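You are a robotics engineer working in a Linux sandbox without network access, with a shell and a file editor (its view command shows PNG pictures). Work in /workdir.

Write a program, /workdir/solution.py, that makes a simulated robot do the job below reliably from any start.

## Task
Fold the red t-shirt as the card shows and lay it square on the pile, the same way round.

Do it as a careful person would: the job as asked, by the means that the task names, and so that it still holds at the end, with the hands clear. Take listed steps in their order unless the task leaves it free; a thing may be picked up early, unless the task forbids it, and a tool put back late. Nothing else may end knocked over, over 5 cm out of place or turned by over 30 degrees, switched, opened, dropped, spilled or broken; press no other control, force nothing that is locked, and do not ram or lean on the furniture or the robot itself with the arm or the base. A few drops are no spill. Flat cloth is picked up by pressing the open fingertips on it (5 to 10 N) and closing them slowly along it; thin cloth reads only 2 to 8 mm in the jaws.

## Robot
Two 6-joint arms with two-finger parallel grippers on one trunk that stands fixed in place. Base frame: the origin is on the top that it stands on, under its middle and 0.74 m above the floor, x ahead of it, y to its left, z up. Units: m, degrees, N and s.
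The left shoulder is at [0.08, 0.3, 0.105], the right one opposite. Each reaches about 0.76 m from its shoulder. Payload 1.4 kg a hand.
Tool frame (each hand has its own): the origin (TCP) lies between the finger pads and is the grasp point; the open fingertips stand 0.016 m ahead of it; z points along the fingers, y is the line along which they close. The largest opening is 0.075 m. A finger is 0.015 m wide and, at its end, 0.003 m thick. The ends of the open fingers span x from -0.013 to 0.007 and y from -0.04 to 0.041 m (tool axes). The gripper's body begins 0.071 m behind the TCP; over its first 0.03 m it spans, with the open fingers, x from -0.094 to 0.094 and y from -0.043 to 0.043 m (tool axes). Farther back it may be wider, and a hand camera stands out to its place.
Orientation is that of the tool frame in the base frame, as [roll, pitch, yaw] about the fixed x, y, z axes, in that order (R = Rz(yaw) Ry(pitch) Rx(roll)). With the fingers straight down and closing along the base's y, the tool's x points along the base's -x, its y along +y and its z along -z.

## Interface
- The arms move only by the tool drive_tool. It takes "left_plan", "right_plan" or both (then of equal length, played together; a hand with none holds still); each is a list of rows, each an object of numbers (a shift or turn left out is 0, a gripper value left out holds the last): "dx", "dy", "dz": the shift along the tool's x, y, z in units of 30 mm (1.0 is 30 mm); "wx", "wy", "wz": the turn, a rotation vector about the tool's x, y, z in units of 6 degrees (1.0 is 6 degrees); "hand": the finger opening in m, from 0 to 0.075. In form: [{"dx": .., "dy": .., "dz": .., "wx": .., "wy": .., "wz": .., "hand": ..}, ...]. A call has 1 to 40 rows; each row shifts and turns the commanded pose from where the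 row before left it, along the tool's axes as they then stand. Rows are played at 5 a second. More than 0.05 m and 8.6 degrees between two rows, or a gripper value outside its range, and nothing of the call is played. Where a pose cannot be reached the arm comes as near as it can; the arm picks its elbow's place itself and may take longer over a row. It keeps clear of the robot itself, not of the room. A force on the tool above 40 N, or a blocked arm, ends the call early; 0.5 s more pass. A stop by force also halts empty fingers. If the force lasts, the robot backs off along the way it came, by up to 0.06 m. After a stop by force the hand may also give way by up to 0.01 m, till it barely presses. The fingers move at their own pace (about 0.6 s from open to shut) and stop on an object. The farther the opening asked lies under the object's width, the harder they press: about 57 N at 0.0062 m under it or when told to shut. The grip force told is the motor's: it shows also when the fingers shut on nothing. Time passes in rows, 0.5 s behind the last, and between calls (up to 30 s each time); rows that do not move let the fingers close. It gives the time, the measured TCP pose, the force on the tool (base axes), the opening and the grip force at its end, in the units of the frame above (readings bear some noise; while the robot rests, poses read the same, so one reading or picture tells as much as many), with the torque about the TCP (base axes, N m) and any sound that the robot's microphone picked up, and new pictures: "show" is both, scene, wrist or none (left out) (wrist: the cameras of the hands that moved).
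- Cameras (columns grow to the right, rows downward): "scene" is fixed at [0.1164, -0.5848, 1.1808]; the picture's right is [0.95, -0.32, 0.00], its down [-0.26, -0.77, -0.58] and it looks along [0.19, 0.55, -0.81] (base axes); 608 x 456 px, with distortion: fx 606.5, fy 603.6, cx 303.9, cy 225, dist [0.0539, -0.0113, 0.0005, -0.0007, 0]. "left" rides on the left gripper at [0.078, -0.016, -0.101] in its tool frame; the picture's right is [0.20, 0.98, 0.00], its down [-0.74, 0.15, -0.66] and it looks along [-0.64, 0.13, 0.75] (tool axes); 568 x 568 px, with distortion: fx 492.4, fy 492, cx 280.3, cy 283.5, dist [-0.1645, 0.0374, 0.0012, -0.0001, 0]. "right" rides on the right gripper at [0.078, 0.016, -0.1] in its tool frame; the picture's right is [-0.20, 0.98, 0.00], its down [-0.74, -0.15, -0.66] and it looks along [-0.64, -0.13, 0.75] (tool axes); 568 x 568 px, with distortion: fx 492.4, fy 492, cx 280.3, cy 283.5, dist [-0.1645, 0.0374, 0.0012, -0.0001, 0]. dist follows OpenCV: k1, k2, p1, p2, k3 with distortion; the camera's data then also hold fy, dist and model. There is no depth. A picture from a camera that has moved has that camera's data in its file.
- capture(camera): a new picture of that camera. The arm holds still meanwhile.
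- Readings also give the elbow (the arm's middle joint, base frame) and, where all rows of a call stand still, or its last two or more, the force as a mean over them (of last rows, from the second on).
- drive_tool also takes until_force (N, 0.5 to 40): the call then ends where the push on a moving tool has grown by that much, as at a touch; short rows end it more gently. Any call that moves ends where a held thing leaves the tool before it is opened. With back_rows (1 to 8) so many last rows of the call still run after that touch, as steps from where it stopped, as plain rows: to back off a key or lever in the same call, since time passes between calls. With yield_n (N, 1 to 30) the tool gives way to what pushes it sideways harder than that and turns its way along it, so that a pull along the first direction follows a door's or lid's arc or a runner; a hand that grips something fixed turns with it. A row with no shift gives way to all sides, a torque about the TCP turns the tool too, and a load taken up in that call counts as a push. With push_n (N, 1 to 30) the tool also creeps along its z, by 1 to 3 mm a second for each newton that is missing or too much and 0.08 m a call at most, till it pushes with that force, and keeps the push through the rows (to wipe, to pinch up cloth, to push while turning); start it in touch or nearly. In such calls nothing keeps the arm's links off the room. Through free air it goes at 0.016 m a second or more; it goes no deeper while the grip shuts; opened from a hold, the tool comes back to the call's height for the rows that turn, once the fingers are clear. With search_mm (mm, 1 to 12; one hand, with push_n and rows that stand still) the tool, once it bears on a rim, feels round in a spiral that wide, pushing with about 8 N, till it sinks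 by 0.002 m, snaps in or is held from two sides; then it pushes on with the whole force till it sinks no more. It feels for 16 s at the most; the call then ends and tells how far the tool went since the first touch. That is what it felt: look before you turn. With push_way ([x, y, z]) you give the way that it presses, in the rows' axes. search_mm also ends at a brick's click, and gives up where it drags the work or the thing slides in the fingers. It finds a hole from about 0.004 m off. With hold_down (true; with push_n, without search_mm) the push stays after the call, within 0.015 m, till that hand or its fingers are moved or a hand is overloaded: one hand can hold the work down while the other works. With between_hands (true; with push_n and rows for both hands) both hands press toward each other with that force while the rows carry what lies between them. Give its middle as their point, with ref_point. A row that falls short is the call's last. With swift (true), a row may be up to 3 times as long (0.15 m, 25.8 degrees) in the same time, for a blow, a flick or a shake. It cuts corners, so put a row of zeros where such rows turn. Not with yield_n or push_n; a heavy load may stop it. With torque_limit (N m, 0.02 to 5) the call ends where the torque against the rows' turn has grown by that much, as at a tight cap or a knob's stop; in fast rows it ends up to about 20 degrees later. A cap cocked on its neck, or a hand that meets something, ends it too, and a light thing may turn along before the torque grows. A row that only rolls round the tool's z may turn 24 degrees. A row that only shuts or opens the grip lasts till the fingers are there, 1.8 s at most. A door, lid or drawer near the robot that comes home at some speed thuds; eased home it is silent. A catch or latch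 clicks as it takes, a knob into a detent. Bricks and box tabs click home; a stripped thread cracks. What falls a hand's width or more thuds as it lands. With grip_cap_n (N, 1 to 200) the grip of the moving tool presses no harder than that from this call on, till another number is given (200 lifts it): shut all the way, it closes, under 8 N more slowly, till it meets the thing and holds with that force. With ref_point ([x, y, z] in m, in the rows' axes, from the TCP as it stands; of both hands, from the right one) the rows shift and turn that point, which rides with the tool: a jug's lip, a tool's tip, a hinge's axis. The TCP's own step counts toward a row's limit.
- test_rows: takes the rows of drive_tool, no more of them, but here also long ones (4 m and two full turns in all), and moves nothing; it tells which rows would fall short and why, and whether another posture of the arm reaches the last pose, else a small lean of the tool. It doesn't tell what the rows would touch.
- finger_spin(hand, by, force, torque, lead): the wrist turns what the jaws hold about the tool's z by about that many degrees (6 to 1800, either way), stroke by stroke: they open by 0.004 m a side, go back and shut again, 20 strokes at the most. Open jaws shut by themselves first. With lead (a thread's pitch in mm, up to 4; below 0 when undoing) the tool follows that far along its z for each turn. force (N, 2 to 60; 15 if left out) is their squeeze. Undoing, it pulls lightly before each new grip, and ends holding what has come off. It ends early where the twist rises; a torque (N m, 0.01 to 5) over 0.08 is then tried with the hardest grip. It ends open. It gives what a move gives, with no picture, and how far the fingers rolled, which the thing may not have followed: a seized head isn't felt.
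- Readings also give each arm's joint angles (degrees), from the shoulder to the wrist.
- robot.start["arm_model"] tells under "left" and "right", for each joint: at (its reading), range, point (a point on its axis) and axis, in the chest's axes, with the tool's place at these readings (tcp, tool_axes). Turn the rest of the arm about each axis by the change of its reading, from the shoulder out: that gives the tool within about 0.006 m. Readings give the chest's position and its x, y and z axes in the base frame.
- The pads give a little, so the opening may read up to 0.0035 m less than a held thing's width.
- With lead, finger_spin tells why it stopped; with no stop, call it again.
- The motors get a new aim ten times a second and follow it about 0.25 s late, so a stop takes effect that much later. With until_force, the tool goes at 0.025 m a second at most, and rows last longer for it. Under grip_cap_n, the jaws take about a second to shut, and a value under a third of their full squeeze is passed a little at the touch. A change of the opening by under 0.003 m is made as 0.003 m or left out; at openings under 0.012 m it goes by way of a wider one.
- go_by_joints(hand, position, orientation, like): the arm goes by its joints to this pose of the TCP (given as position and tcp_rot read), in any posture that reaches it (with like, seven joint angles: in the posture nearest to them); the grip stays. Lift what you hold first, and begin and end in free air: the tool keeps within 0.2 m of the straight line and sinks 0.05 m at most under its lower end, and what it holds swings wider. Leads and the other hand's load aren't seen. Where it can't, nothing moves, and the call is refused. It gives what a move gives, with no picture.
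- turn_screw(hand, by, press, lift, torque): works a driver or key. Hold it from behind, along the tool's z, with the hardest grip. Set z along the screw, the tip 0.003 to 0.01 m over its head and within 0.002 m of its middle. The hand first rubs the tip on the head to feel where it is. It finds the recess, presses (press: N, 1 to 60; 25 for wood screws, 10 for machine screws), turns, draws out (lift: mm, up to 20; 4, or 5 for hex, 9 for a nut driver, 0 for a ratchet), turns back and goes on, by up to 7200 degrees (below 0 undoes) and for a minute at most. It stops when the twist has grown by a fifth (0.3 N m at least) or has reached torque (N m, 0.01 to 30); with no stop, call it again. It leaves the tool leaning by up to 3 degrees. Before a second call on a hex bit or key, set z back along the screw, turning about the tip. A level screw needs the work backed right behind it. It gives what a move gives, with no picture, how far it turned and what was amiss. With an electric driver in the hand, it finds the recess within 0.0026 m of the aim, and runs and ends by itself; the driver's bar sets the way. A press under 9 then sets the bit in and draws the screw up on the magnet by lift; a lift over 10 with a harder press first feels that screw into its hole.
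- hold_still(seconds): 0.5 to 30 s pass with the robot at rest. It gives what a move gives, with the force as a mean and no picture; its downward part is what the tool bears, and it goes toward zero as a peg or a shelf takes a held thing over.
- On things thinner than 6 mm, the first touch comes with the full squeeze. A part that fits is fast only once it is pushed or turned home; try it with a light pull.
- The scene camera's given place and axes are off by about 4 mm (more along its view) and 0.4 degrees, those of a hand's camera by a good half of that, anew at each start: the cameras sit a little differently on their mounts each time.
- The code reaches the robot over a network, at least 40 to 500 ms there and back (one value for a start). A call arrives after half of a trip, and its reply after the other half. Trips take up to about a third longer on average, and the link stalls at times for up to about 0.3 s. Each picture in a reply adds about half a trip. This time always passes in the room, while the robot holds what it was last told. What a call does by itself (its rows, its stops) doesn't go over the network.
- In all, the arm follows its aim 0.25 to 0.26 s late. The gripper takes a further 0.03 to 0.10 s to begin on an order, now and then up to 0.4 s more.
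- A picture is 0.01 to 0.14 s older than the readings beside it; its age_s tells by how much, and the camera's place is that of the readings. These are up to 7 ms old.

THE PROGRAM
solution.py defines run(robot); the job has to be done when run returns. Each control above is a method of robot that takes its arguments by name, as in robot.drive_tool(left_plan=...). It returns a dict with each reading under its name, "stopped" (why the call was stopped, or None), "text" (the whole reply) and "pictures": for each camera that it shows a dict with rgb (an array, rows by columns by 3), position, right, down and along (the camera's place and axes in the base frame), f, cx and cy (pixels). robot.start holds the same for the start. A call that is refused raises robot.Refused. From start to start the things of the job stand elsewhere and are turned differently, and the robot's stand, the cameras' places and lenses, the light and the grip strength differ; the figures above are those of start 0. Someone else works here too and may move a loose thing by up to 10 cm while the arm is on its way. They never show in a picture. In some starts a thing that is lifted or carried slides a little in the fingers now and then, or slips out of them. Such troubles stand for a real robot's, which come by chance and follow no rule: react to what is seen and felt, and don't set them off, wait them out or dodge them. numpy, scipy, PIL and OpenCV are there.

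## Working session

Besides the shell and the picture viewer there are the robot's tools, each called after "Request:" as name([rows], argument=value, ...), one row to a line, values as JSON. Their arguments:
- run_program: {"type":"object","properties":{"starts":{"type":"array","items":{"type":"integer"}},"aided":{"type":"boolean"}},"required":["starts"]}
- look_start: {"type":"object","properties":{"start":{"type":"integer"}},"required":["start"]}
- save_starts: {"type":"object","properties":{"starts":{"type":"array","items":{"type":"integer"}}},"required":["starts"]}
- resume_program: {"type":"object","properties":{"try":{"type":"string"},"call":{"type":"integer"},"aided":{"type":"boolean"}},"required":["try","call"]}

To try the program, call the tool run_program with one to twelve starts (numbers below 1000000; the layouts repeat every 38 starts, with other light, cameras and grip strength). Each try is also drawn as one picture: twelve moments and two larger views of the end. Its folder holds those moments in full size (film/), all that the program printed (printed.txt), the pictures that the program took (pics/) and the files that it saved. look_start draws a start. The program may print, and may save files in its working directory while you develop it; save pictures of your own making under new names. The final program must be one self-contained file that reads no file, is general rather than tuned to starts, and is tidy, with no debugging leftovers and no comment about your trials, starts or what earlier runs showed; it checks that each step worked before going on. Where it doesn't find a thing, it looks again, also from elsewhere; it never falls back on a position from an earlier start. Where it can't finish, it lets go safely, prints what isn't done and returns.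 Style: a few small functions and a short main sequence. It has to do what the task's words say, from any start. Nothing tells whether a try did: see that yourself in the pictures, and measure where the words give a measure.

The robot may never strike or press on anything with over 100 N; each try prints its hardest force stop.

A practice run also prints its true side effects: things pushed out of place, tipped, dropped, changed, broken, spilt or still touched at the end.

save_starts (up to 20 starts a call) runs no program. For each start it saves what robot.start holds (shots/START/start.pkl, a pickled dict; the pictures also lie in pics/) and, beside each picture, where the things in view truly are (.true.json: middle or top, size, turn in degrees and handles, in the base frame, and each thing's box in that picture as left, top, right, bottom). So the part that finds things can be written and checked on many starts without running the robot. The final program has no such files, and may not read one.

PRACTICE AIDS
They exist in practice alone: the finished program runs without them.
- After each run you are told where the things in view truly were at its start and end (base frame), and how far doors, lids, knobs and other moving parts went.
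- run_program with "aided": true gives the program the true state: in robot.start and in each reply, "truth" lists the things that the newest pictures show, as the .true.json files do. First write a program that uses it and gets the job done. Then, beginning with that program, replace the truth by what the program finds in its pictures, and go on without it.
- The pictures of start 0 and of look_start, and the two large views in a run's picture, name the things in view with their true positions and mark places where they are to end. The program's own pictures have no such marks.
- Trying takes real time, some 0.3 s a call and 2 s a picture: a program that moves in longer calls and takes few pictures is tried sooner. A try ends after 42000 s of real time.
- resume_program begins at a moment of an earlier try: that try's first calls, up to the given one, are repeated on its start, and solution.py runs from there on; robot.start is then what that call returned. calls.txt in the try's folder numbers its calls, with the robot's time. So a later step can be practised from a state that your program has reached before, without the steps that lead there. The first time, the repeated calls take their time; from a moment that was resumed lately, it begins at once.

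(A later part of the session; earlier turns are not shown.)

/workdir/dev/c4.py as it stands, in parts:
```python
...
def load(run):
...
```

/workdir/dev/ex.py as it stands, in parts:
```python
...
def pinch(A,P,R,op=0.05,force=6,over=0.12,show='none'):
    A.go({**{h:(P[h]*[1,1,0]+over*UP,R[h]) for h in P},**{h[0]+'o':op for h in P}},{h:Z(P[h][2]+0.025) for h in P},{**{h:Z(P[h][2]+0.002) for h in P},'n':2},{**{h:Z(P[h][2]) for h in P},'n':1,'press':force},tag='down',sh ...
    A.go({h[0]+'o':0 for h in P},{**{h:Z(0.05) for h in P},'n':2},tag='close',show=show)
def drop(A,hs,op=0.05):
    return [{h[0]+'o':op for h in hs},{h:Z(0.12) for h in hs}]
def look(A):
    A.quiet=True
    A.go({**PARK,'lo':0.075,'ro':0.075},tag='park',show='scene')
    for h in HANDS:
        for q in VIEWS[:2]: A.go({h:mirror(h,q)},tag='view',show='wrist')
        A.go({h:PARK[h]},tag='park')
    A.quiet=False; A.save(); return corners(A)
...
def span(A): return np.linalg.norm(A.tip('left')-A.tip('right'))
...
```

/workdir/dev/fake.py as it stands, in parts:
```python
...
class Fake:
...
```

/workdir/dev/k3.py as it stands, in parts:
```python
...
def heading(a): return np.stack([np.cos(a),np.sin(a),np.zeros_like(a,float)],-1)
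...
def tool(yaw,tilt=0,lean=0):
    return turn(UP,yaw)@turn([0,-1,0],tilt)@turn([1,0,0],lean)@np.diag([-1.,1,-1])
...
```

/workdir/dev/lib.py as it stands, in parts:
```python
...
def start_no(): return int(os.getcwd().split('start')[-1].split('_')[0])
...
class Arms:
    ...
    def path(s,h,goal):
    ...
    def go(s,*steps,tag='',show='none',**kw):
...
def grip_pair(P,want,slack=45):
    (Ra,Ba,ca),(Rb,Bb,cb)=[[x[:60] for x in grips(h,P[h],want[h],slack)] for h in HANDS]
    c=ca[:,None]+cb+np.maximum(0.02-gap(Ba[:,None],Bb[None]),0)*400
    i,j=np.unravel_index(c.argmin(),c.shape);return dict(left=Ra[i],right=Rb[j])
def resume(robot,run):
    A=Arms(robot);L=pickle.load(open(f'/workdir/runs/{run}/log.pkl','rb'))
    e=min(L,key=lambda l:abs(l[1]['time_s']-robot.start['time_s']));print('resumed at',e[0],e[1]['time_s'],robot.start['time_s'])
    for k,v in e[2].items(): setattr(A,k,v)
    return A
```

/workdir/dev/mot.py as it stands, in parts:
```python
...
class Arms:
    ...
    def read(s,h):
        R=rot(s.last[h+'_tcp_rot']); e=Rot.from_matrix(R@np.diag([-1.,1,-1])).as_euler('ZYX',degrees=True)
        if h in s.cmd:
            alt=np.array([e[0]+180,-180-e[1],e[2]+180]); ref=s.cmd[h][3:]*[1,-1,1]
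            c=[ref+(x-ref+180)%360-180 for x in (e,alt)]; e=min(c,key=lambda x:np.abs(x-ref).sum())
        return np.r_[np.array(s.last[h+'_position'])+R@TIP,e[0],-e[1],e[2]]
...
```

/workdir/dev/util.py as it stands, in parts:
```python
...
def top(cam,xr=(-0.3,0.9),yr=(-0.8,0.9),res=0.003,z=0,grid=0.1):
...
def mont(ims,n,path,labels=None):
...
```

```bash
cd /workdir; cat dev/k3.py dev/ex.py dev/util.py dev/lv.py dev/fake.py; cat solution.py
```

```text
import numpy as np, cv2, time
from scipy.spatial.transform import Rotation as Rot
HANDS=('left','right'); SIDE={'left':1,'right':-1}
BASE={h:np.array([0.06,0.3*SIDE[h],0.105]) for h in HANDS}
LOW=np.array([-145,-88,14,-88,-88,-118.]);HIGH=np.array([145,118,175,88,88,118.])
UP=np.array([0,0,1.]); TIP=np.array([-0.003,0,0.016])
def dot(a,b): return (a*b).sum(-1)
def unit(v): return v/np.maximum(np.linalg.norm(v,axis=-1,keepdims=True),1e-9)
def heading(a): return np.stack([np.cos(a),np.sin(a),np.zeros_like(a,float)],-1)
def turn(axis,deg):
    v=np.asarray(axis)*np.radians(deg)[...,None]
    return Rot.from_rotvec(v.reshape(-1,3)).as_matrix().reshape(v.shape[:-1]+(3,3))
def tool(yaw,tilt=0,lean=0):
    return turn(UP,yaw)@turn([0,-1,0],tilt)@turn([1,0,0],lean)@np.diag([-1.,1,-1])
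def chain(h,q):
    a,q2,q3,q4,b,q6=np.moveaxis(np.radians(q),-1,0)[...,None]
    r,t=heading(a[...,0]),heading(a[...,0]+np.pi/2)
    d=lambda f:np.sin(f)*r+np.cos(f)*UP
    phi=q2+q3+q4
    s=BASE[h]+0.02*r;e=s+0.264*d(q2);f=e+0.2522*d(q2+q3-np.radians(13.76));w=f+0.075*d(phi)
    z=np.cos(b)*d(phi)+np.sin(b)*t;n=d(phi+np.pi/2)
    x=np.cos(q6)*n+np.sin(q6)*np.cross(z,n)
    return w+0.181*z+0.041*x,np.stack([x,np.cross(z,x),z],-1),(s,e,f,w,n,t)
def fk(h,q): return chain(h,q)[:2]
def ik(h,tip,R,off=0):
    x,z=R[...,0],R[...,2]
    w=tip-0.181*z-0.041*x-BASE[h]
    a=np.arctan2(w[...,1],w[...,0]);r,t=heading(a),heading(a+np.pi/2)
    phi=(np.arctan2(dot(z,r),z[...,2])+0.4*np.pi)%(2*np.pi)-0.4*np.pi
    n=np.cos(phi)[...,None]*r-np.sin(phi)[...,None]*UP
    u=dot(w,r)-0.02-0.075*np.sin(phi);v=w[...,2]-0.075*np.cos(phi)
    e=np.arccos(np.clip((u*u+v*v-0.264**2-0.2522**2)/(2*0.264*0.2522),-1,1))
    q2=np.arctan2(u,v)-np.arctan2(0.2522*np.sin(e),0.264+0.2522*np.cos(e));q3=e+np.radians(13.76)
    q=np.degrees(np.stack([a,q2,q3,phi-q2-q3,np.arcsin(np.clip(dot(z,t),-1,1)),np.arctan2(dot(np.cross(n,x),z),dot(n,x))],-1))
    return q,np.minimum(np.minimum(q-off-LOW,HIGH-q+off).min(-1),(0.5162-np.hypot(u,v))*500)
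TILTS=np.array(sorted(np.arange(-40,125,1.),key=abs))
def reach(h,tip,R,off=0):
    out=tip-BASE[h]
    q,m=ik(h,tip,turn(unit(np.cross(out,UP)),TILTS)@R,off)
    k=np.argmax(np.minimum(m,4)); return q[k],m[k]
def az(h,p): return np.degrees(np.arctan2(p[1]-BASE[h][1],p[0]-BASE[h][0]))
def qread(h,r):
    j=np.array(r[h+'_joint angles'])[[0,1,3,4,5,6]]-[0,0,0,0,90,0];s=SIDE[h]
    return j*[-s,1,1,1,s,-s]
if __name__=='__main__':
    import kin2
    q=np.array([10,20,80,50,20,30.]);p,R=kin2.fk('left',q);print(p+R@TIP,fk('left',q)[0],ik('left',*fk('left',q)),np.abs(tool(20,30,10)-kin2.tool(20,30,10)).max())
    j=[1,2,0,3,4,80,7];print(kin2.qread('right',j),qread('right',{'right_joint angles':j}),kin2.qread('left',j),qread('left',{'left_joint angles':j}))
    t=time.time();print(reach('left',np.array([.6,.3,0]),tool(0)),time.time()-t)
from lib import *
Z=lambda z:((None,None,z),None)
def other(h): return HANDS[h=='left']
def corners(A):
    for l in A.log[::-1]:
        t=thing(l[1]) if l[1].get('truth') and l[1]['pictures'] else None
        if t: print('   truth',*[np.round(np.array(x)*1000).astype(int).tolist() for x in t['own_corners']+[t['neck']]],t['lies_open'],t['top_z']); return np.array(t['own_corners']+[t['neck']]),np.array(t['centre'])
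def pinch(A,P,R,op=0.05,force=6,over=0.12,show='none'):
    A.go({**{h:(P[h]*[1,1,0]+over*UP,R[h]) for h in P},**{h[0]+'o':op for h in P}},{h:Z(P[h][2]+0.025) for h in P},{**{h:Z(P[h][2]+0.002) for h in P},'n':2},{**{h:Z(P[h][2]) for h in P},'n':1,'press':force},tag='down',show=show)
    A.go({h[0]+'o':0 for h in P},{**{h:Z(0.05) for h in P},'n':2},tag='close',show=show)
def drop(A,hs,op=0.05):
    return [{h[0]+'o':op for h in hs},{h:Z(0.12) for h in hs}]
def look(A):
    A.quiet=True
    A.go({**PARK,'lo':0.075,'ro':0.075},tag='park',show='scene')
    for h in HANDS:
        for q in VIEWS[:2]: A.go({h:mirror(h,q)},tag='view',show='wrist')
        A.go({h:PARK[h]},tag='park')
    A.quiet=False; A.save(); return corners(A)
def both(c,w,z,ang=0,**k):
    n=heading(np.radians(ang+90.));c=np.array([c[0],c[1],z])
    return {**{h:(c+SIDE[h]*w/2*n,tool(az(h,c+SIDE[h]*w/2*n))) for h in HANDS},**k}
def span(A): return np.linalg.norm(A.tip('left')-A.tip('right'))
def stretch(A,c,w,z,top):
    while True:
        A.go(both(c,w,z),tag='taut',show='scene');lag=w-span(A);print('   w',round(w,3),'lag',round(lag,3))
        if lag>0.016 or w>=top: return span(A)
        w+=0.035
import numpy as np, cv2, pickle, json
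from PIL import Image
def project(cam,P):
    P=np.asarray(P,float)-np.asarray(cam['position'])
    x=P@np.asarray(cam['right']);y=P@np.asarray(cam['down']);z=P@np.asarray(cam['along'])
    zz=np.maximum(z,1e-3);x=x/zz;y=y/zz
    k1,k2,p1,p2,k3=cam['dist'];r2=x*x+y*y
    g=1+k1*r2+k2*r2*r2+k3*r2**3
    u=cam['cx']+cam['f']*(x*g+2*p1*x*y+p2*(r2+2*x*x));v=cam['cy']+cam['fy']*(y*g+p1*(r2+2*y*y)+2*p2*x*y)
    bad=(z<1e-3)|(r2>1.2)
    return np.stack([np.where(bad,-1e4,u),np.where(bad,-1e4,v)],-1)
def top(cam,xr=(-0.3,0.9),yr=(-0.8,0.9),res=0.003,z=0,grid=0.1):
    xs=np.arange(xr[1],xr[0],-res);ys=np.arange(yr[1],yr[0],-res)
    X,Y=np.meshgrid(xs,ys,indexing='ij')
    uv=project(cam,np.stack([X,Y,np.full_like(X,z)],-1)).astype(np.float32)
    im=cv2.remap(cam['rgb'],uv[...,0],uv[...,1],cv2.INTER_LINEAR)
    if grid:
      for x in np.arange(-1,1,grid):
        for y in np.arange(-1,1,grid):
            cv2.circle(im,(int(round((yr[1]-y)/res)),int(round((xr[1]-x)/res))),3 if abs(x)+abs(y)<1e-6 else 1,(0,255,255),-1)
    return im
def loadpic(p):
    c=json.load(open(p.replace('.png','.json')));c['rgb']=np.array(Image.open(p).convert('RGB'));return c
def mont(ims,n,path,labels=None):
    h=max(i.shape[0] for i in ims);w=max(i.shape[1] for i in ims)
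    M=np.zeros((h*((len(ims)+n-1)//n),w*n,3),np.uint8)
    for k,i in enumerate(ims):
        if i.ndim==2:i=np.dstack([i]*3)
        i=np.ascontiguousarray(i).copy()
        if labels is not None: cv2.putText(i,str(labels[k]),(4,16),0,0.55,(255,255,0),2)
        M[h*(k//n):h*(k//n)+i.shape[0],w*(k%n):w*(k%n)+i.shape[1]]=i
    Image.fromarray(M).save(path)
# lv.py run size cols idx:cam ...
from util import *
import sys
L=pickle.load(open(f'/workdir/runs/{sys.argv[1]}/log.pkl','rb'));sz=int(sys.argv[2]);ims=[];lab=[]
if len(sys.argv)<5: print([(i,l[0],''.join(k[0] for k in l[1]['pictures'])) for i,l in enumerate(L)]);sys.exit()
for a in sys.argv[4:]:
    i,c=int(a[:-1]),{'l':'left','r':'right','s':'scene'}[a[-1]]
    im=L[i][1]['pictures'][c]['rgb'];ims.append(cv2.resize(im,(sz,sz*im.shape[0]//im.shape[1]),interpolation=cv2.INTER_AREA));lab.append(a+' '+L[i][0])
mont(ims,int(sys.argv[3]),'/workdir/tmp/t.png',lab)
# kinematic stand-in: python3 fake.py start
import sys,os,importlib.util; sys.path.insert(0,'/workdir/dev')
from lib import *
import lib
lib.fit=lambda V:{h:np.zeros(15) for h in HANDS}
class Refused(Exception): pass
class Fake:
    Refused=Refused
    def __init__(s,n):
        s.start=pickle.load(open(f'/workdir/shots/{n%38}/start.pkl','rb')); s.t=0
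        s.p={h:(np.array(s.start[h+'_position']),Rot.from_euler('xyz',s.start[h+'_tcp_rot'],degrees=True).as_matrix()) for h in HANDS}; s.o={h:0.075 for h in HANDS}
        s.T=list(pickle.load(open('/workdir/tmp/layouts.pkl','rb'))[n%38].values()); s.start['truth']=s.T
    def reply(s,txt='',pics=()):
        r=dict(time_s=s.t,stopped=None,text=txt,pictures={k:s.start['pictures'][k] for k in pics},truth=s.T)
        for h in HANDS:
            p,R=s.p[h];q,m=ik(h,p+R@TIP,R);g=SIDE[h];j=q*[-g,1,1,1,g,-g]+[0,0,0,0,90,0]
            r.update({h+'_joint angles':np.insert(j,2,0).tolist(),h+'_position':p.tolist(),h+'_contact_force':[0,0,0],h+'_opening':s.o[h]})
        return r
    def drive_tool(s,left_plan=None,right_plan=None,swift=False,show='none',**k):
        P={h:p for h,p in zip(HANDS,(left_plan,right_plan)) if p}; txt=set()
        for i in range(len(list(P.values())[0])):
            for h in P:
                w=P[h][i];p,R=s.p[h];d=np.array([w.get(a,0) for a in('dx','dy','dz')])*.03;a=np.array([w.get(a,0) for a in('wx','wy','wz')])*6.
                if np.linalg.norm(d)>0.05*(1+2*swift) or np.linalg.norm(a)>8.6*(1+2*swift): raise Refused(f'row {i} {h} {d} {a}')
                s.p[h]=(p+R@d,R@turn(a,1));s.o[h]=w.get('hand',s.o[h])
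            B=[]
            for h in HANDS:
                q,m=ik(h,s.p[h][0]+s.p[h][1]@TIP,s.p[h][1]);B.append(balls(h,q))
                if m<-0.5: txt.add(h+' LIMIT')
                if selfgap(B[-1])<0: txt.add(h+' SELF')
            if gap(*B)<0: txt.add('ARMS')
            s.t+=0.2
        s.t+=0.7
        return s.reply('\n'.join(txt),{'none':[],'scene':['scene'],'wrist':list(P),'both':list(P)+['scene']}[show])
if __name__=='__main__':
  for n in map(int,sys.argv[1:]):
    d=f'/tmp/fake/000_start{n}';os.makedirs(d,exist_ok=True);os.chdir(d)
    sp=importlib.util.spec_from_file_location('sol','/workdir/solution.py');m=importlib.util.module_from_spec(sp);sp.loader.exec_module(m)
    F=Fake(n);m.run(F);print('start',n,'time',F.t)
import sys; sys.path.insert(0,'/workdir/dev')
from ex import *
def run(robot):
    A=Arms(robot); n=start_no(); T=pickle.load(open('/workdir/tmp/layouts.pkl','rb'))[n%38]['red t-shirt']
    c=np.array(T['centre']); C=np.array(T['own_corners']+[T['neck']])
    A.go({**PARK},tag='park'); calibrate(A,c)
    S=turn(UP,bearing(C[2]-C[3])-bearing([0.046,0.178]))
    tips={'c2':(C[2]+S@[-0.008,0.006,0],S@[.7,.7,0]),'c3':(C[3]+S@[0.012,-0.014,0],S@[.1,-1,0]),'n':(C[4]+S@[-0.005,0.006,0],S@[-.7,.7,0])}
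    mode={34:'cuffs',11:'c2',18:'cuffs',3:'c2',49:'n',41:'n'}[n]; front=n%38 in(11,26,34)
    y0=0.02 if front else 0.1
    if mode=='cuffs':
        a,b=sorted([tips['c2'],tips['c3']],key=lambda t:-t[0][1]);P=dict(left=a[0]*[1,1,0],right=b[0]*[1,1,0])
        pinch(A,P,grip_pair(P,dict(left=bearing(a[1]),right=bearing(b[1]))),op=0.045,show='wrist')
        A.go(both((0.3,y0),0.24,0.2),tag='lift')
        w=stretch(A,(0.38,y0),0.35,0.48,0.5)
    else:
        h='right' if front else 'left';o=other(h);p,u=tips[mode];p=p*[1,1,0]
        pinch(A,{h:p},{h:grips(h,p,bearing(u))[0][0]},op=0.045,show='wrist')
        F,H=(np.array([0.3,0.16,0]),np.array([0.3,-0.22,0])) if front else (np.array([0.24,-0.08,0]),np.array([0.3,0.27,0]))
        R=lambda p:tool(az(h,p))
        A.go({h:((p+F)/2+0.3*UP,R(p))},{h:(F+0.58*UP,R(F))},tag='hang',show='scene');corners(A)
        A.go({h:(F+0.5*UP,R(F))},{h:(H+0.15*UP,R(H))},tag='line',show='scene')
        A.go({o:mirror(o,[-25,-30,100,78,-45,-110])},tag='view',show='wrist');C,c=corners(A)
        k=np.argmax(np.linalg.norm((C[:4]-H)[:,:2],axis=1));u=unit((C[k]-H)*[1,1,0]);p=C[k]*[1,1,0]
        A.go({o:PARK[o]})
        pinch(A,{o:p},{o:grips(o,p,bearing(u))[0][0]},show='wrist')
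        A.go(both((0.3,y0),0.38,0.25),tag='lift')
        w=stretch(A,(0.38,y0),0.43,0.45,0.58)
    corners(A)
    A.go(both((0.5,y0),w-0.01,0.4),both((0.47,y0),w-0.01,0.32),both((0.24,y0-0.03),w-0.01,0.07),both((0.22,y0-0.03),w-0.01,0.012),tag='lay',show='scene')
    A.go(*drop(A,HANDS),tag='drop');look(A)
```

```bash
cd /workdir/dev; cat > tv.py <<'E'
from util import *
import sys
ims=[];lab=[]
for run in sys.argv[1:]:
    L=pickle.load(open(f'/workdir/runs/{run}/log.pkl','rb'))
    V=[c for l in L if l[0]=='view' for c in l[1]['pictures'].values()][-4:]
    T=[top(v,(0.05,0.65),(-0.3,0.45),0.0015,0.003,0) for v in V]
    out=np.zeros_like(T[0]);
    for t in T[::-1]:
        ok=(t.max(2)>45)&(out.max(2)==0); out[ok]=t[ok]
    ims.append(out);lab.append(run)
mont(ims,3,'/workdir/tmp/t.png',lab)
E
python3 tv.py 009_start18 009_start34 009_start3 009_start11 009_start41 009_start49
```

```text
(no output)
```

View /workdir/tmp/t.png

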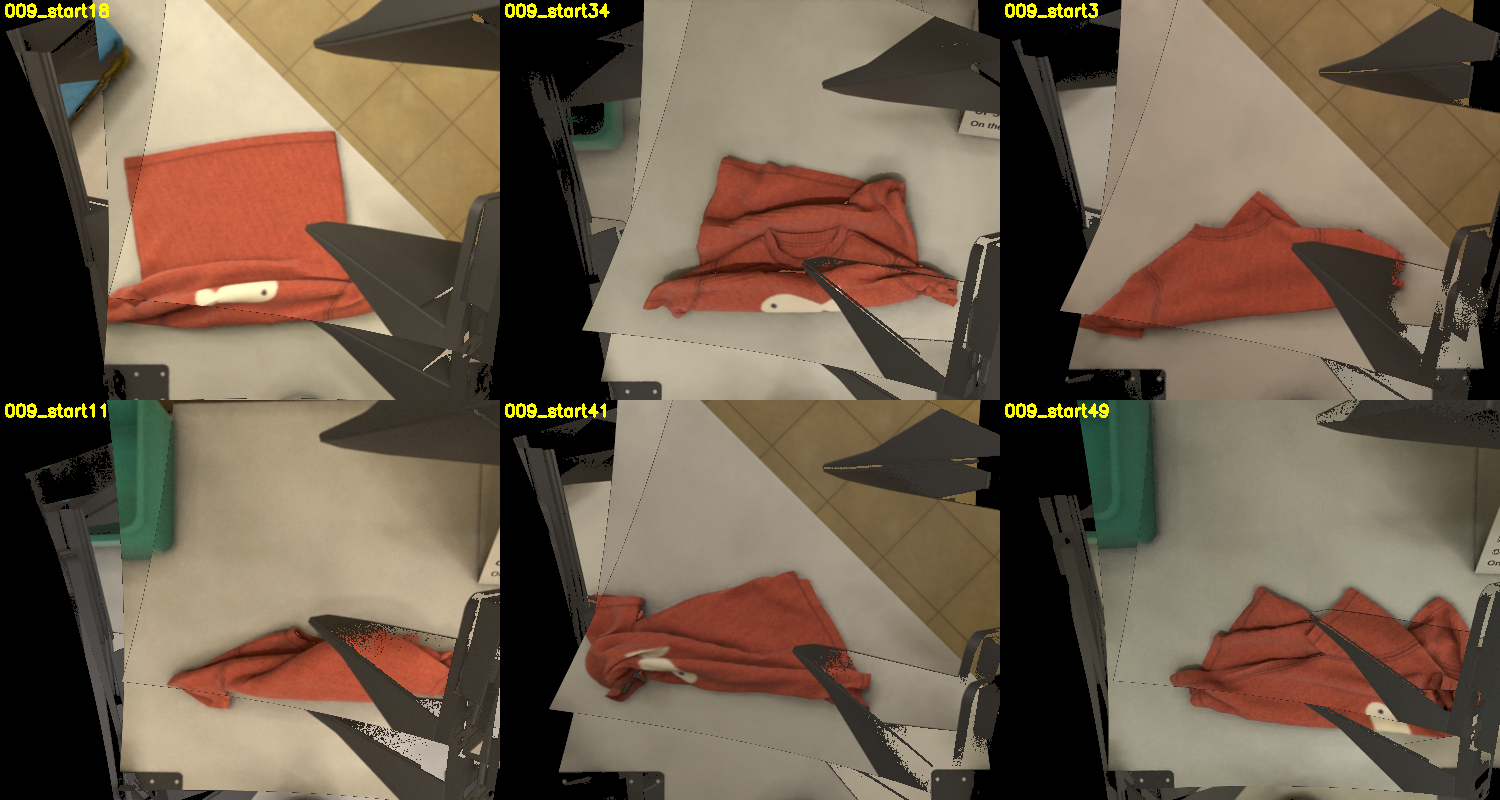

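View /workdir/runs/009_start18/film.png

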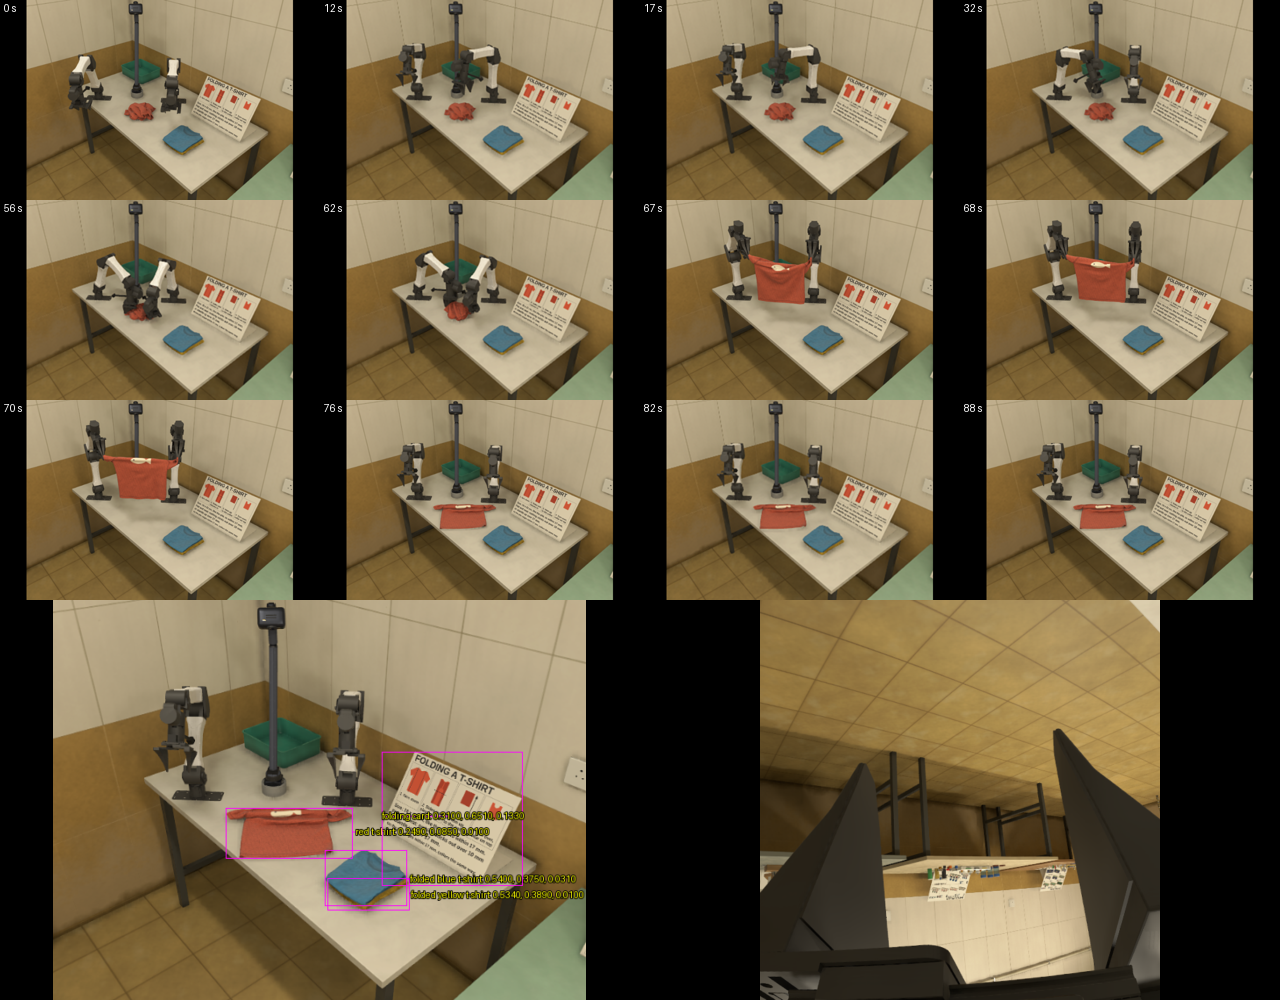

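```bash
cd /workdir/dev; cat > lay.py <<'E'
from util import *
import sys
LY=pickle.load(open('/workdir/tmp/layouts.pkl','rb'))
ims=[];lab=[]
for n in map(int,sys.argv[1:]):
    s=pickle.load(open(f'/workdir/shots/{n}/start.pkl','rb'))
    im=top(s['pictures']['scene'],(-0.3,0.8),(-0.5,0.7),0.003,0,0.1)
    P=lambda x,y:(int((0.7-y)/0.003),int((0.8-x)/0.003))
    for y in(.3,-.3):
        cv2.circle(im,P(.06,y),int(.58/.003),(255,0,255),1);cv2.circle(im,P(.06,y),int(.2/.003),(255,0,255),1)
    cv2.line(im,P(0.8,0.37),P(-0.07,-0.5),(0,255,0),1)
    ims.append(im);lab.append(n)
mont(ims,4,'/workdir/tmp/t.png',lab)
E
python3 lay.py 0 3 6 10 18 25 28 31 7 12 15 34; python3 -c "
import pickle,numpy as np
L=pickle.load(open('/workdir/tmp/layouts.pkl','rb'))
for n in range(38):
    t=L[n]; f=lambda k:(np.round(t[k]['centre'][:2],2).tolist(),round(t[k].get('yaw',t[k].get('turn',0)) or 0)) if k in t else None
    print(n,[f(k) for k in ('red t-shirt','folded blue t-shirt','folding card')])
print(L[0]['red t-shirt'],L[0].keys())
"
```

```text
0 [([0.27, 0.15], 0), ([0.48, 0.32], 52), ([0.27, 0.59], 34)]
1 [([0.23, 0.1], 0), ([0.56, 0.3], 26), ([0.32, 0.58], 63)]
2 [([0.32, 0.2], 0), ([0.6, 0.4], 15), ([0.29, 0.61], 45)]
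3 [([0.34, 0.15], 0), ([0.57, 0.44], 29), ([0.28, 0.58], 37)]
4 [([0.33, 0.27], 0), ([0.55, 0.38], 79), ([0.3, 0.62], 51)]
5 [([0.25, 0.11], 0), ([0.46, 0.38], 36), ([0.28, 0.65], 37)]
6 [([0.21, 0.14], 0), ([0.47, 0.22], 26), ([0.32, 0.59], 30)]
7 [([0.36, 0.13], 0), ([0.62, 0.33], 41), ([0.32, 0.6], 64)]
8 [([0.32, 0.09], 0), ([0.56, 0.28], 43), ([0.34, 0.59], 46)]
9 [([0.31, 0.26], 0), ([0.63, 0.43], 38), ([0.32, 0.61], 40)]
10 [([0.26, 0.09], 0), ([0.47, 0.25], 51), ([0.35, 0.63], 39)]
11 [([0.22, -0.16], 0), ([0.19, -0.54], -115), ([0.47, -0.48], -93)]
12 [([0.18, 0.08], 0), ([0.5, 0.26], 67), ([0.27, 0.51], 36)]
13 [([0.29, 0.16], 0), ([0.58, 0.4], 29), ([0.42, 0.69], 41)]
14 [([0.27, 0.05], 0), ([0.5, 0.3], 53), ([0.35, 0.62], 56)]
15 [([0.17, 0.05], 0), ([0.57, 0.29], 51), ([0.41, 0.6], 50)]
16 [([0.31, 0.2], 0), ([0.45, 0.42], 45), ([0.3, 0.65], 40)]
17 [([0.33, 0.14], 0), ([0.62, 0.39], 21), ([0.46, 0.68], 34)]
18 [([0.26, 0.06], 0), ([0.54, 0.38], 49), ([0.31, 0.65], 46)]
19 [([0.22, 0.13], 0), ([0.5, 0.33], 68), ([0.29, 0.57], 55)]
20 [([0.28, 0.21], 0), ([0.56, 0.54], 72), ([0.28, 0.72], 49)]
21 [([0.28, 0.15], 0), ([0.62, 0.43], 48), ([0.41, 0.64], 30)]
22 [([0.32, 0.19], 0), ([0.6, 0.35], 46), ([0.42, 0.71], 27)]
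23 [([0.38, 0.15], 0), ([0.56, 0.32], 45), ([0.3, 0.62], 56)]
24 [([0.35, 0.15], 0), ([0.56, 0.37], 68), ([0.3, 0.59], 47)]
25 [([0.27, 0.04], 0), ([0.48, 0.26], 35), ([0.29, 0.57], 32)]
26 [([0.23, -0.24], 0), ([0.2, -0.59], -109), ([0.56, -0.58], -87)]
27 [([0.33, 0.2], 0), ([0.56, 0.38], 65), ([0.32, 0.62], 29)]
28 [([0.23, 0.02], 0), ([0.39, 0.28], 68), ([0.31, 0.61], 47)]
29 [([0.24, 0.1], 0), ([0.45, 0.42], 25), ([0.27, 0.63], 45)]
30 [([0.31, 0.1], 0), ([0.51, 0.31], 44), ([0.32, 0.58], 60)]
31 [([0.3, 0.07], 0), ([0.48, 0.24], 32), ([0.35, 0.58], 40)]
32 [([0.37, 0.13], 0), ([0.59, 0.36], 39), ([0.4, 0.62], 45)]
33 [([0.31, 0.27], 0), ([0.56, 0.37], 44), ([0.4, 0.73], 26)]
34 [([0.21, -0.08], 0), ([0.16, -0.5], -55), ([0.53, -0.46], -98)]
35 [([0.35, 0.15], 0), ([0.61, 0.39], 53), ([0.36, 0.6], 50)]
36 [([0.31, 0.07], 0), ([0.51, 0.35], 54), ([0.34, 0.64], 54)]
37 [([0.28, 0.19], 0), ([0.59, 0.33], 63), ([0.36, 0.58], 33)]
{'name': 'red t-shirt', 'centre': [0.271, 0.147, 0.028], 'corners': [[0.221, 0.06, 0.038], [0.316, 0.036, 0.013], [0.335, 0.238, 0.011], [0.189, 0.244, 0.008]], 'top_z': 0.073, 'own_corners': [[0.318, 0.102, 0.002], [0.333, 0.192, 0.002], [0.318, 0.231, 0.001], [0.272, 0.053, 0.001]], 'lies_open': 0.2, 'neck': [0.191, 0.211, 0.002]} dict_keys(['red t-shirt', 'folded blue t-shirt', 'folded yellow t-shirt', 'folding card'])
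```

View /workdir/tmp/t.png

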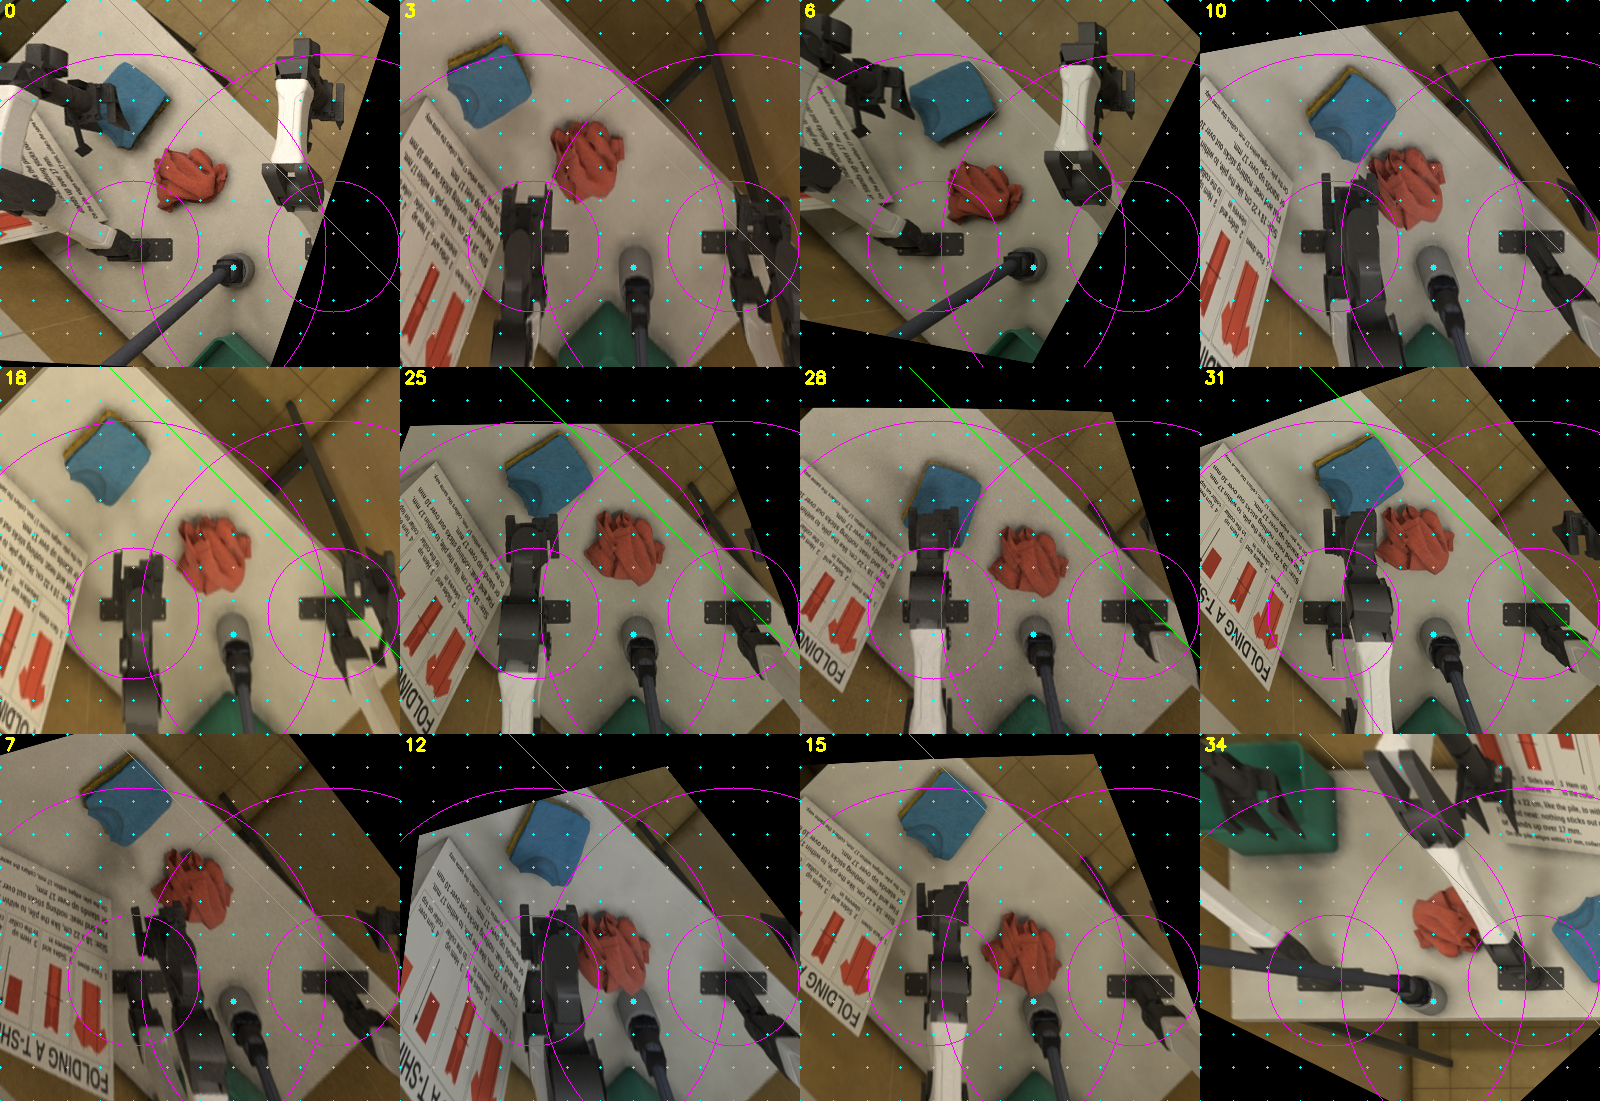

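```bash
cd /workdir; tail -3 runs/009_start34/calls.txt runs/009_start18/calls.txt 2>/dev/null; for s in 34 18; do tail -n 3 runs/009_start$s/calls.txt | cut -c1-200; tail -n 2 runs/009_start$s/printed.txt; done; cd dev; python3 - <<'E'
from util import *
ims=[]
for run in('009_start34','009_start18'):
    L=pickle.load(open(f'/workdir/runs/{run}/log.pkl','rb'))
    V=[c for l in L if l[0]=='view' for c in l[1]['pictures'].values()][-4:]
    for v in V[0],V[2]: ims.append(top(v,(0.1,0.55),(-0.3,0.4),0.001,0.003,0.05))
mont(ims,2,'/workdir/tmp/t.png')
E
```

```text
39 80.2 s drive_tool
40 81.5 s drive_tool
41 83.9 s drive_tool
34 drop    t=70.7 real=12 rows=4 l[220, 203, 120] e[-1, -1, 0] F[0, 2, -2] o0.0497 r[220, -223, 120] e[-4, 1, 3] F[0, -2, -2] o0.0504
   truth [416, 107, 2] [375, -157, 5] [222, -222, 7] [212, 203, 1] [314, -14, 9] 0.46 0.049
40 84.7 s drive_tool
41 86.0 s drive_tool
42 88.3 s drive_tool
35 drop    t=75.0 real=15 rows=4 l[226, 288, 120] e[-3, 0, 0] F[0, 0, -2] o0.05 r[222, -146, 120] e[-5, -5, -5] F[-1, -2, -3] o0.0505
   truth [445, -53, 2] [401, 258, 8] [183, 306, 15] [210, -123, 22] [204, 97, 2] 0.64 0.042
```

View /workdir/tmp/t.png

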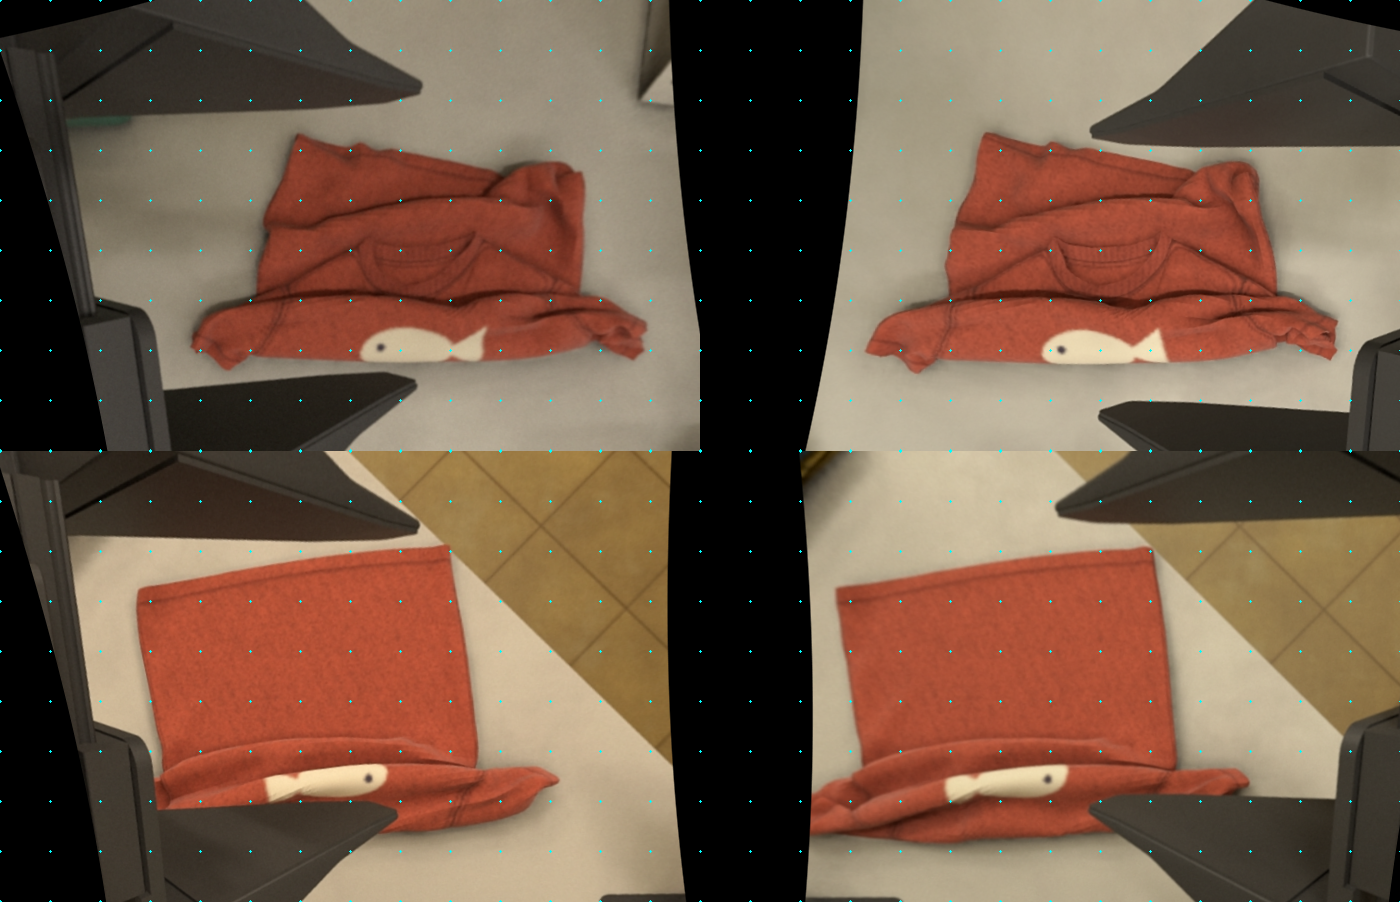

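```bash
cd /workdir; cat >> dev/ex.py <<'E'
def V(*a): return np.array(a+(0,)*(3-len(a)),float)
def pair(a,b,z,**k):
    return {**{h:(V(p[0],p[1],z),tool(az(h,p))) for h,p in zip(HANDS,(a,b))},**k}
def line(c,w,z,ang=90,**k):
    n=heading(np.radians(float(ang)));c=V(*c[:2]);return pair(c+w/2*n,c-w/2*n,z,**k)
def taut(A,c,w,z,top,ang=90,step=0.02):
    while True:
        A.go(line(c,w,z,ang),tag='taut',show='scene');lag=w-span(A);print('   w',round(w,3),'lag',round(lag,3))
        if lag>0.01 or w>=top: return span(A)
        w+=step
E
cat > solution.py <<'E'
import sys; sys.path.insert(0,'/workdir/dev')
from ex import *
def run(robot):
    n=start_no(); print(os.getcwd()); A=resume(robot,f'009_start{n}')
    if n==34:
        P=dict(left=V(.400,.096),right=V(.372,-.152))
        pinch(A,P,grip_pair(P,dict(left=20,right=-20),20),op=0.03,show='wrist')
        A.go(line((0.36,0),0.27,0.25),tag='lift')
        w=taut(A,(0.42,0),0.28,0.5,0.32)
        A.go(line((0.6,0),w,0.47),line((0.6,0),w,0.42),line((0.22,0),w,0.07),line((0.17,0),w,0.008),tag='lay',show='scene')
    else:
        P=dict(left=V(.385,.245),right=V(.43,-.038))
        pinch(A,P,grip_pair(P,dict(left=10,right=10),20),op=0.03,show='wrist')
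        A.go(line((0.36,0.1),0.27,0.25),tag='lift')
        w=taut(A,(0.38,0.1),0.28,0.5,0.32)
        A.go(line((0.44,0.2),w,0.47,115),line((0.44,0.2),w,0.42,115),line((0.16,0.05),w,0.1,120),line((0.11,0.02),w,0.008,120),tag='lay',show='scene')
    A.go(*drop(A,HANDS,0.03),tag='drop');look(A)
E
cat > dev/fk2.py <<'E'
# dry run of a resumed try: python3 fk2.py RUN
import sys; sys.path.insert(0,'/workdir/dev')
from fake import *
for run in sys.argv[1:]:
    n=int(run.split('start')[1].split('_')[0]); d=f'/tmp/fake/000_start{n}';os.makedirs(d,exist_ok=True);os.chdir(d)
    e=pickle.load(open(f'/workdir/runs/{run}/log.pkl','rb'))[-1]
    F=Fake(n);F.start={**F.start,**e[1],'pictures':F.start['pictures']};F.t=e[1]['time_s'];F.T=e[1].get('truth') or F.T
    F.p={h:(e[2]['sent'][h][0]-e[2]['sent'][h][1]@TIP,e[2]['sent'][h][1]) for h in HANDS}
    sp=importlib.util.spec_from_file_location('sol','/workdir/solution.py');m=importlib.util.module_from_spec(sp);sp.loader.exec_module(m)
    m.run(F)
E
python3 dev/fk2.py 009_start34 009_start18 | cut -c1-150
```

```text
/tmp/fake/000_start34
resumed at park 83.9 83.9
1 down    t=86.8 real=0 rows=11S l[400, 96, 0] e[-8, 4, -23] F[0, 0, 0] o0.03 r[371, -152, 0] e[-11, -4, -18] F[0, 0, 0] o0.03
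2 close   t=88.1 real=0 rows=3 l[400, 96, 50] e[0, -3, 8] F[0, 0, 0] o0.0 r[371, -152, 50] e[0, 3, 7] F[0, 0, 0] o0.0
3 lift    t=89.8 real=0 rows=5S l[360, 135, 250] e[-4, 0, 7] F[0, 0, 0] o0.0 r[360, -135, 250] e[-4, 1, 5] F[0, 0, 0] o0.0
4 taut    t=91.7 real=0 rows=6S l[420, 140, 500] e[-3, 2, 9] F[0, 0, 0] o0.0 r[420, -140, 500] e[-6, -3, 11] F[0, 0, 0] o0.0
   w 0.28 lag -0.005
5 taut    t=92.6 real=0 rows=1 l[420, 150, 500] e[4, -1, -5] F[0, 0, 0] o0.0 r[420, -150, 500] e[4, 1, -4] F[0, 0, 0] o0.0
   w 0.3 lag 0.002
6 taut    t=93.5 real=0 rows=1 l[420, 160, 500] e[-2, 1, -2] F[0, 0, 0] o0.0 r[420, -160, 500] e[-2, -1, -2] F[0, 0, 0] o0.0
   w 0.32 lag -0.002
7 lay     t=98.0 real=0 rows=19S l[170, 161, 8] e[-2, -2, 0] F[0, 0, 0] o0.0 r[170, -161, 8] e[-2, 2, 0] F[0, 0, 0] o0.0
8 drop    t=99.5 real=0 rows=4 l[170, 161, 120] e[-2, -1, 5] F[0, 0, 0] o0.03 r[170, -161, 120] e[-2, 1, 5] F[0, 0, 0] o0.03
   truth [416, 107, 2] [375, -157, 5] [222, -222, 7] [212, 203, 1] [314, -14, 9] 0.46 0.049
/tmp/fake/000_start18
resumed at park 88.3 88.3
1 down    t=91.4 real=0 rows=12S l[385, 245, 0] e[-8, 0, -17] F[0, 0, 0] o0.03 r[430, -38, 0] e[-9, -3, -27] F[0, 0, 0] o0.03
2 close   t=92.7 real=0 rows=3 l[385, 245, 50] e[1, -3, 7] F[0, 0, 0] o0.0 r[430, -37, 50] e[-3, 2, -4] F[0, 0, 0] o0.0
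3 lift    t=94.4 real=0 rows=5S l[360, 235, 250] e[-4, -2, 6] F[0, 0, 0] o0.0 r[360, -35, 250] e[-5, 0, 8] F[0, 0, 0] o0.0
4 taut    t=96.3 real=0 rows=6S l[380, 240, 500] e[6, -1, 1] F[0, 0, 0] o0.0 r[380, -40, 500] e[-5, -5, 12] F[0, 0, 0] o0.0
   w 0.28 lag -0.004
5 taut    t=97.2 real=0 rows=1 l[380, 250, 500] e[3, 0, 2] F[0, 0, 0] o0.0 r[380, -50, 500] e[-3, -3, 5] F[0, 0, 0] o0.0
   w 0.3 lag -0.003
6 taut    t=98.1 real=0 rows=1 l[380, 260, 500] e[2, 0, 2] F[0, 0, 0] o0.0 r[380, -60, 500] e[1, 0, -1] F[0, 0, 0] o0.0
   w 0.32 lag -0.0
7 lay     t=102.8 real=0 rows=20S l[30, 159, 8] e[-1, 3, -4] F[0, 0, 0] o0.0 r[190, -119, 8] e[-2, 2, 1] F[0, 0, 0] o0.0 left SELF
8 drop    t=104.3 real=0 rows=4 l[30, 159, 120] e[-2, 1, 4] F[0, 0, 0] o0.03 r[190, -118, 120] e[-2, 1, 6] F[0, 0, 0] o0.03 left SELF
   truth [445, -53, 2] [401, 258, 8] [183, 306, 15] [210, -123, 22] [204, 97, 2] 0.64 0.042
```

```bash
cd /workdir; python3 - <<'E'
s=open('solution.py').read()
a=s.index("        P=dict(left=V(.385");b=s.index("    A.go(*drop")
s=s[:a]+'''        P=dict(left=V(.43,-.038),right=V(.22,-.135))
        pinch(A,P,grip_pair(P,dict(left=-35,right=-90),30),op=0.03,show='wrist')
        A.go(line((0.33,-0.05),0.26,0.2,50),tag='lift')
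        w=taut(A,(0.38,0.05),0.30,0.48,0.42)
        A.go(line((0.48,0.1),w,0.45,90),line((0.48,0.1),w,0.38,90),line((0.2,0.04),w,0.1,90),tag='lay',show='scene')
        A.go(line((0.2,0.04),w,0.008,90),tag='lay',show='scene')
'''+s[b:]
open('solution.py','w').write(s)
E
python3 dev/fk2.py 009_start18 | cut -c1-150
```

```text
/tmp/fake/000_start18
resumed at park 88.3 88.3
1 down    t=91.6 real=0 rows=13S l[430, -38, 0] e[-13, 8, -32] F[0, 0, 0] o0.03 r[220, -134, 0] e[-8, -2, -12] F[0, 0, 0] o0.03
2 close   t=92.9 real=0 rows=3 l[430, -38, 50] e[-3, -2, 1] F[0, 0, 0] o0.0 r[220, -134, 50] e[-1, 3, 5] F[0, 0, 0] o0.0
3 lift    t=94.4 real=0 rows=4S l[414, 50, 200] e[-2, 2, 8] F[0, 0, 0] o0.0 r[246, -149, 200] e[-1, -3, 6] F[0, 0, 0] o0.0
4 taut    t=96.5 real=0 rows=7S l[380, 200, 480] e[-6, 2, 10] F[0, 0, 0] o0.0 r[380, -100, 480] e[6, 1, 0] F[0, 0, 0] o0.0
   w 0.3 lag -0.001
5 taut    t=97.4 real=0 rows=1 l[380, 210, 480] e[3, -1, -4] F[0, 0, 0] o0.0 r[380, -110, 480] e[-1, -3, 3] F[0, 0, 0] o0.0
   w 0.32 lag -0.002
6 taut    t=98.3 real=0 rows=1 l[380, 220, 480] e[0, 0, -2] F[0, 0, 0] o0.0 r[380, -120, 480] e[4, 0, -4] F[0, 0, 0] o0.0
   w 0.34 lag -0.001
7 taut    t=99.2 real=0 rows=1 l[380, 230, 480] e[-3, 1, -1] F[0, 0, 0] o0.0 r[380, -130, 480] e[-2, -4, -1] F[0, 0, 0] o0.0
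   w 0.36 lag -0.005
8 taut    t=100.1 real=0 rows=1 l[380, 240, 480] e[-6, 1, 0] F[0, 0, 0] o0.0 r[380, -140, 480] e[-4, -4, 0] F[0, 0, 0] o0.0
   w 0.38 lag -0.006
9 taut    t=101.0 real=0 rows=1 l[380, 250, 480] e[-6, 1, -1] F[0, 0, 0] o0.0 r[380, -150, 480] e[-4, -4, 0] F[0, 0, 0] o0.0
   w 0.4 lag -0.005
10 taut    t=101.9 real=0 rows=1 l[380, 260, 480] e[-6, 1, -1] F[0, 0, 0] o0.0 r[380, -160, 480] e[4, -1, -4] F[0, 0, 0] o0.0
   w 0.42 lag -0.002
11 lay     t=105.4 real=0 rows=14S l[200, 251, 100] e[-1, -2, -1] F[0, 0, 0] o0.0 r[200, -171, 100] e[-1, 1, 0] F[0, 0, 0] o0.0
12 lay     t=106.5 real=0 rows=2S l[200, 251, 8] e[-3, -1, -4] F[0, 0, 0] o0.0 r[200, -171, 8] e[-3, 0, -5] F[0, 0, 0] o0.0 left SELF
13 drop    t=108.0 real=0 rows=4 l[200, 251, 120] e[-1, -1, 4] F[0, 0, 0] o0.03 r[200, -171, 120] e[-1, 1, 5] F[0, 0, 0] o0.03 left SELF
   truth [445, -53, 2] [401, 258, 8] [183, 306, 15] [210, -123, 22] [204, 97, 2] 0.64 0.042
```

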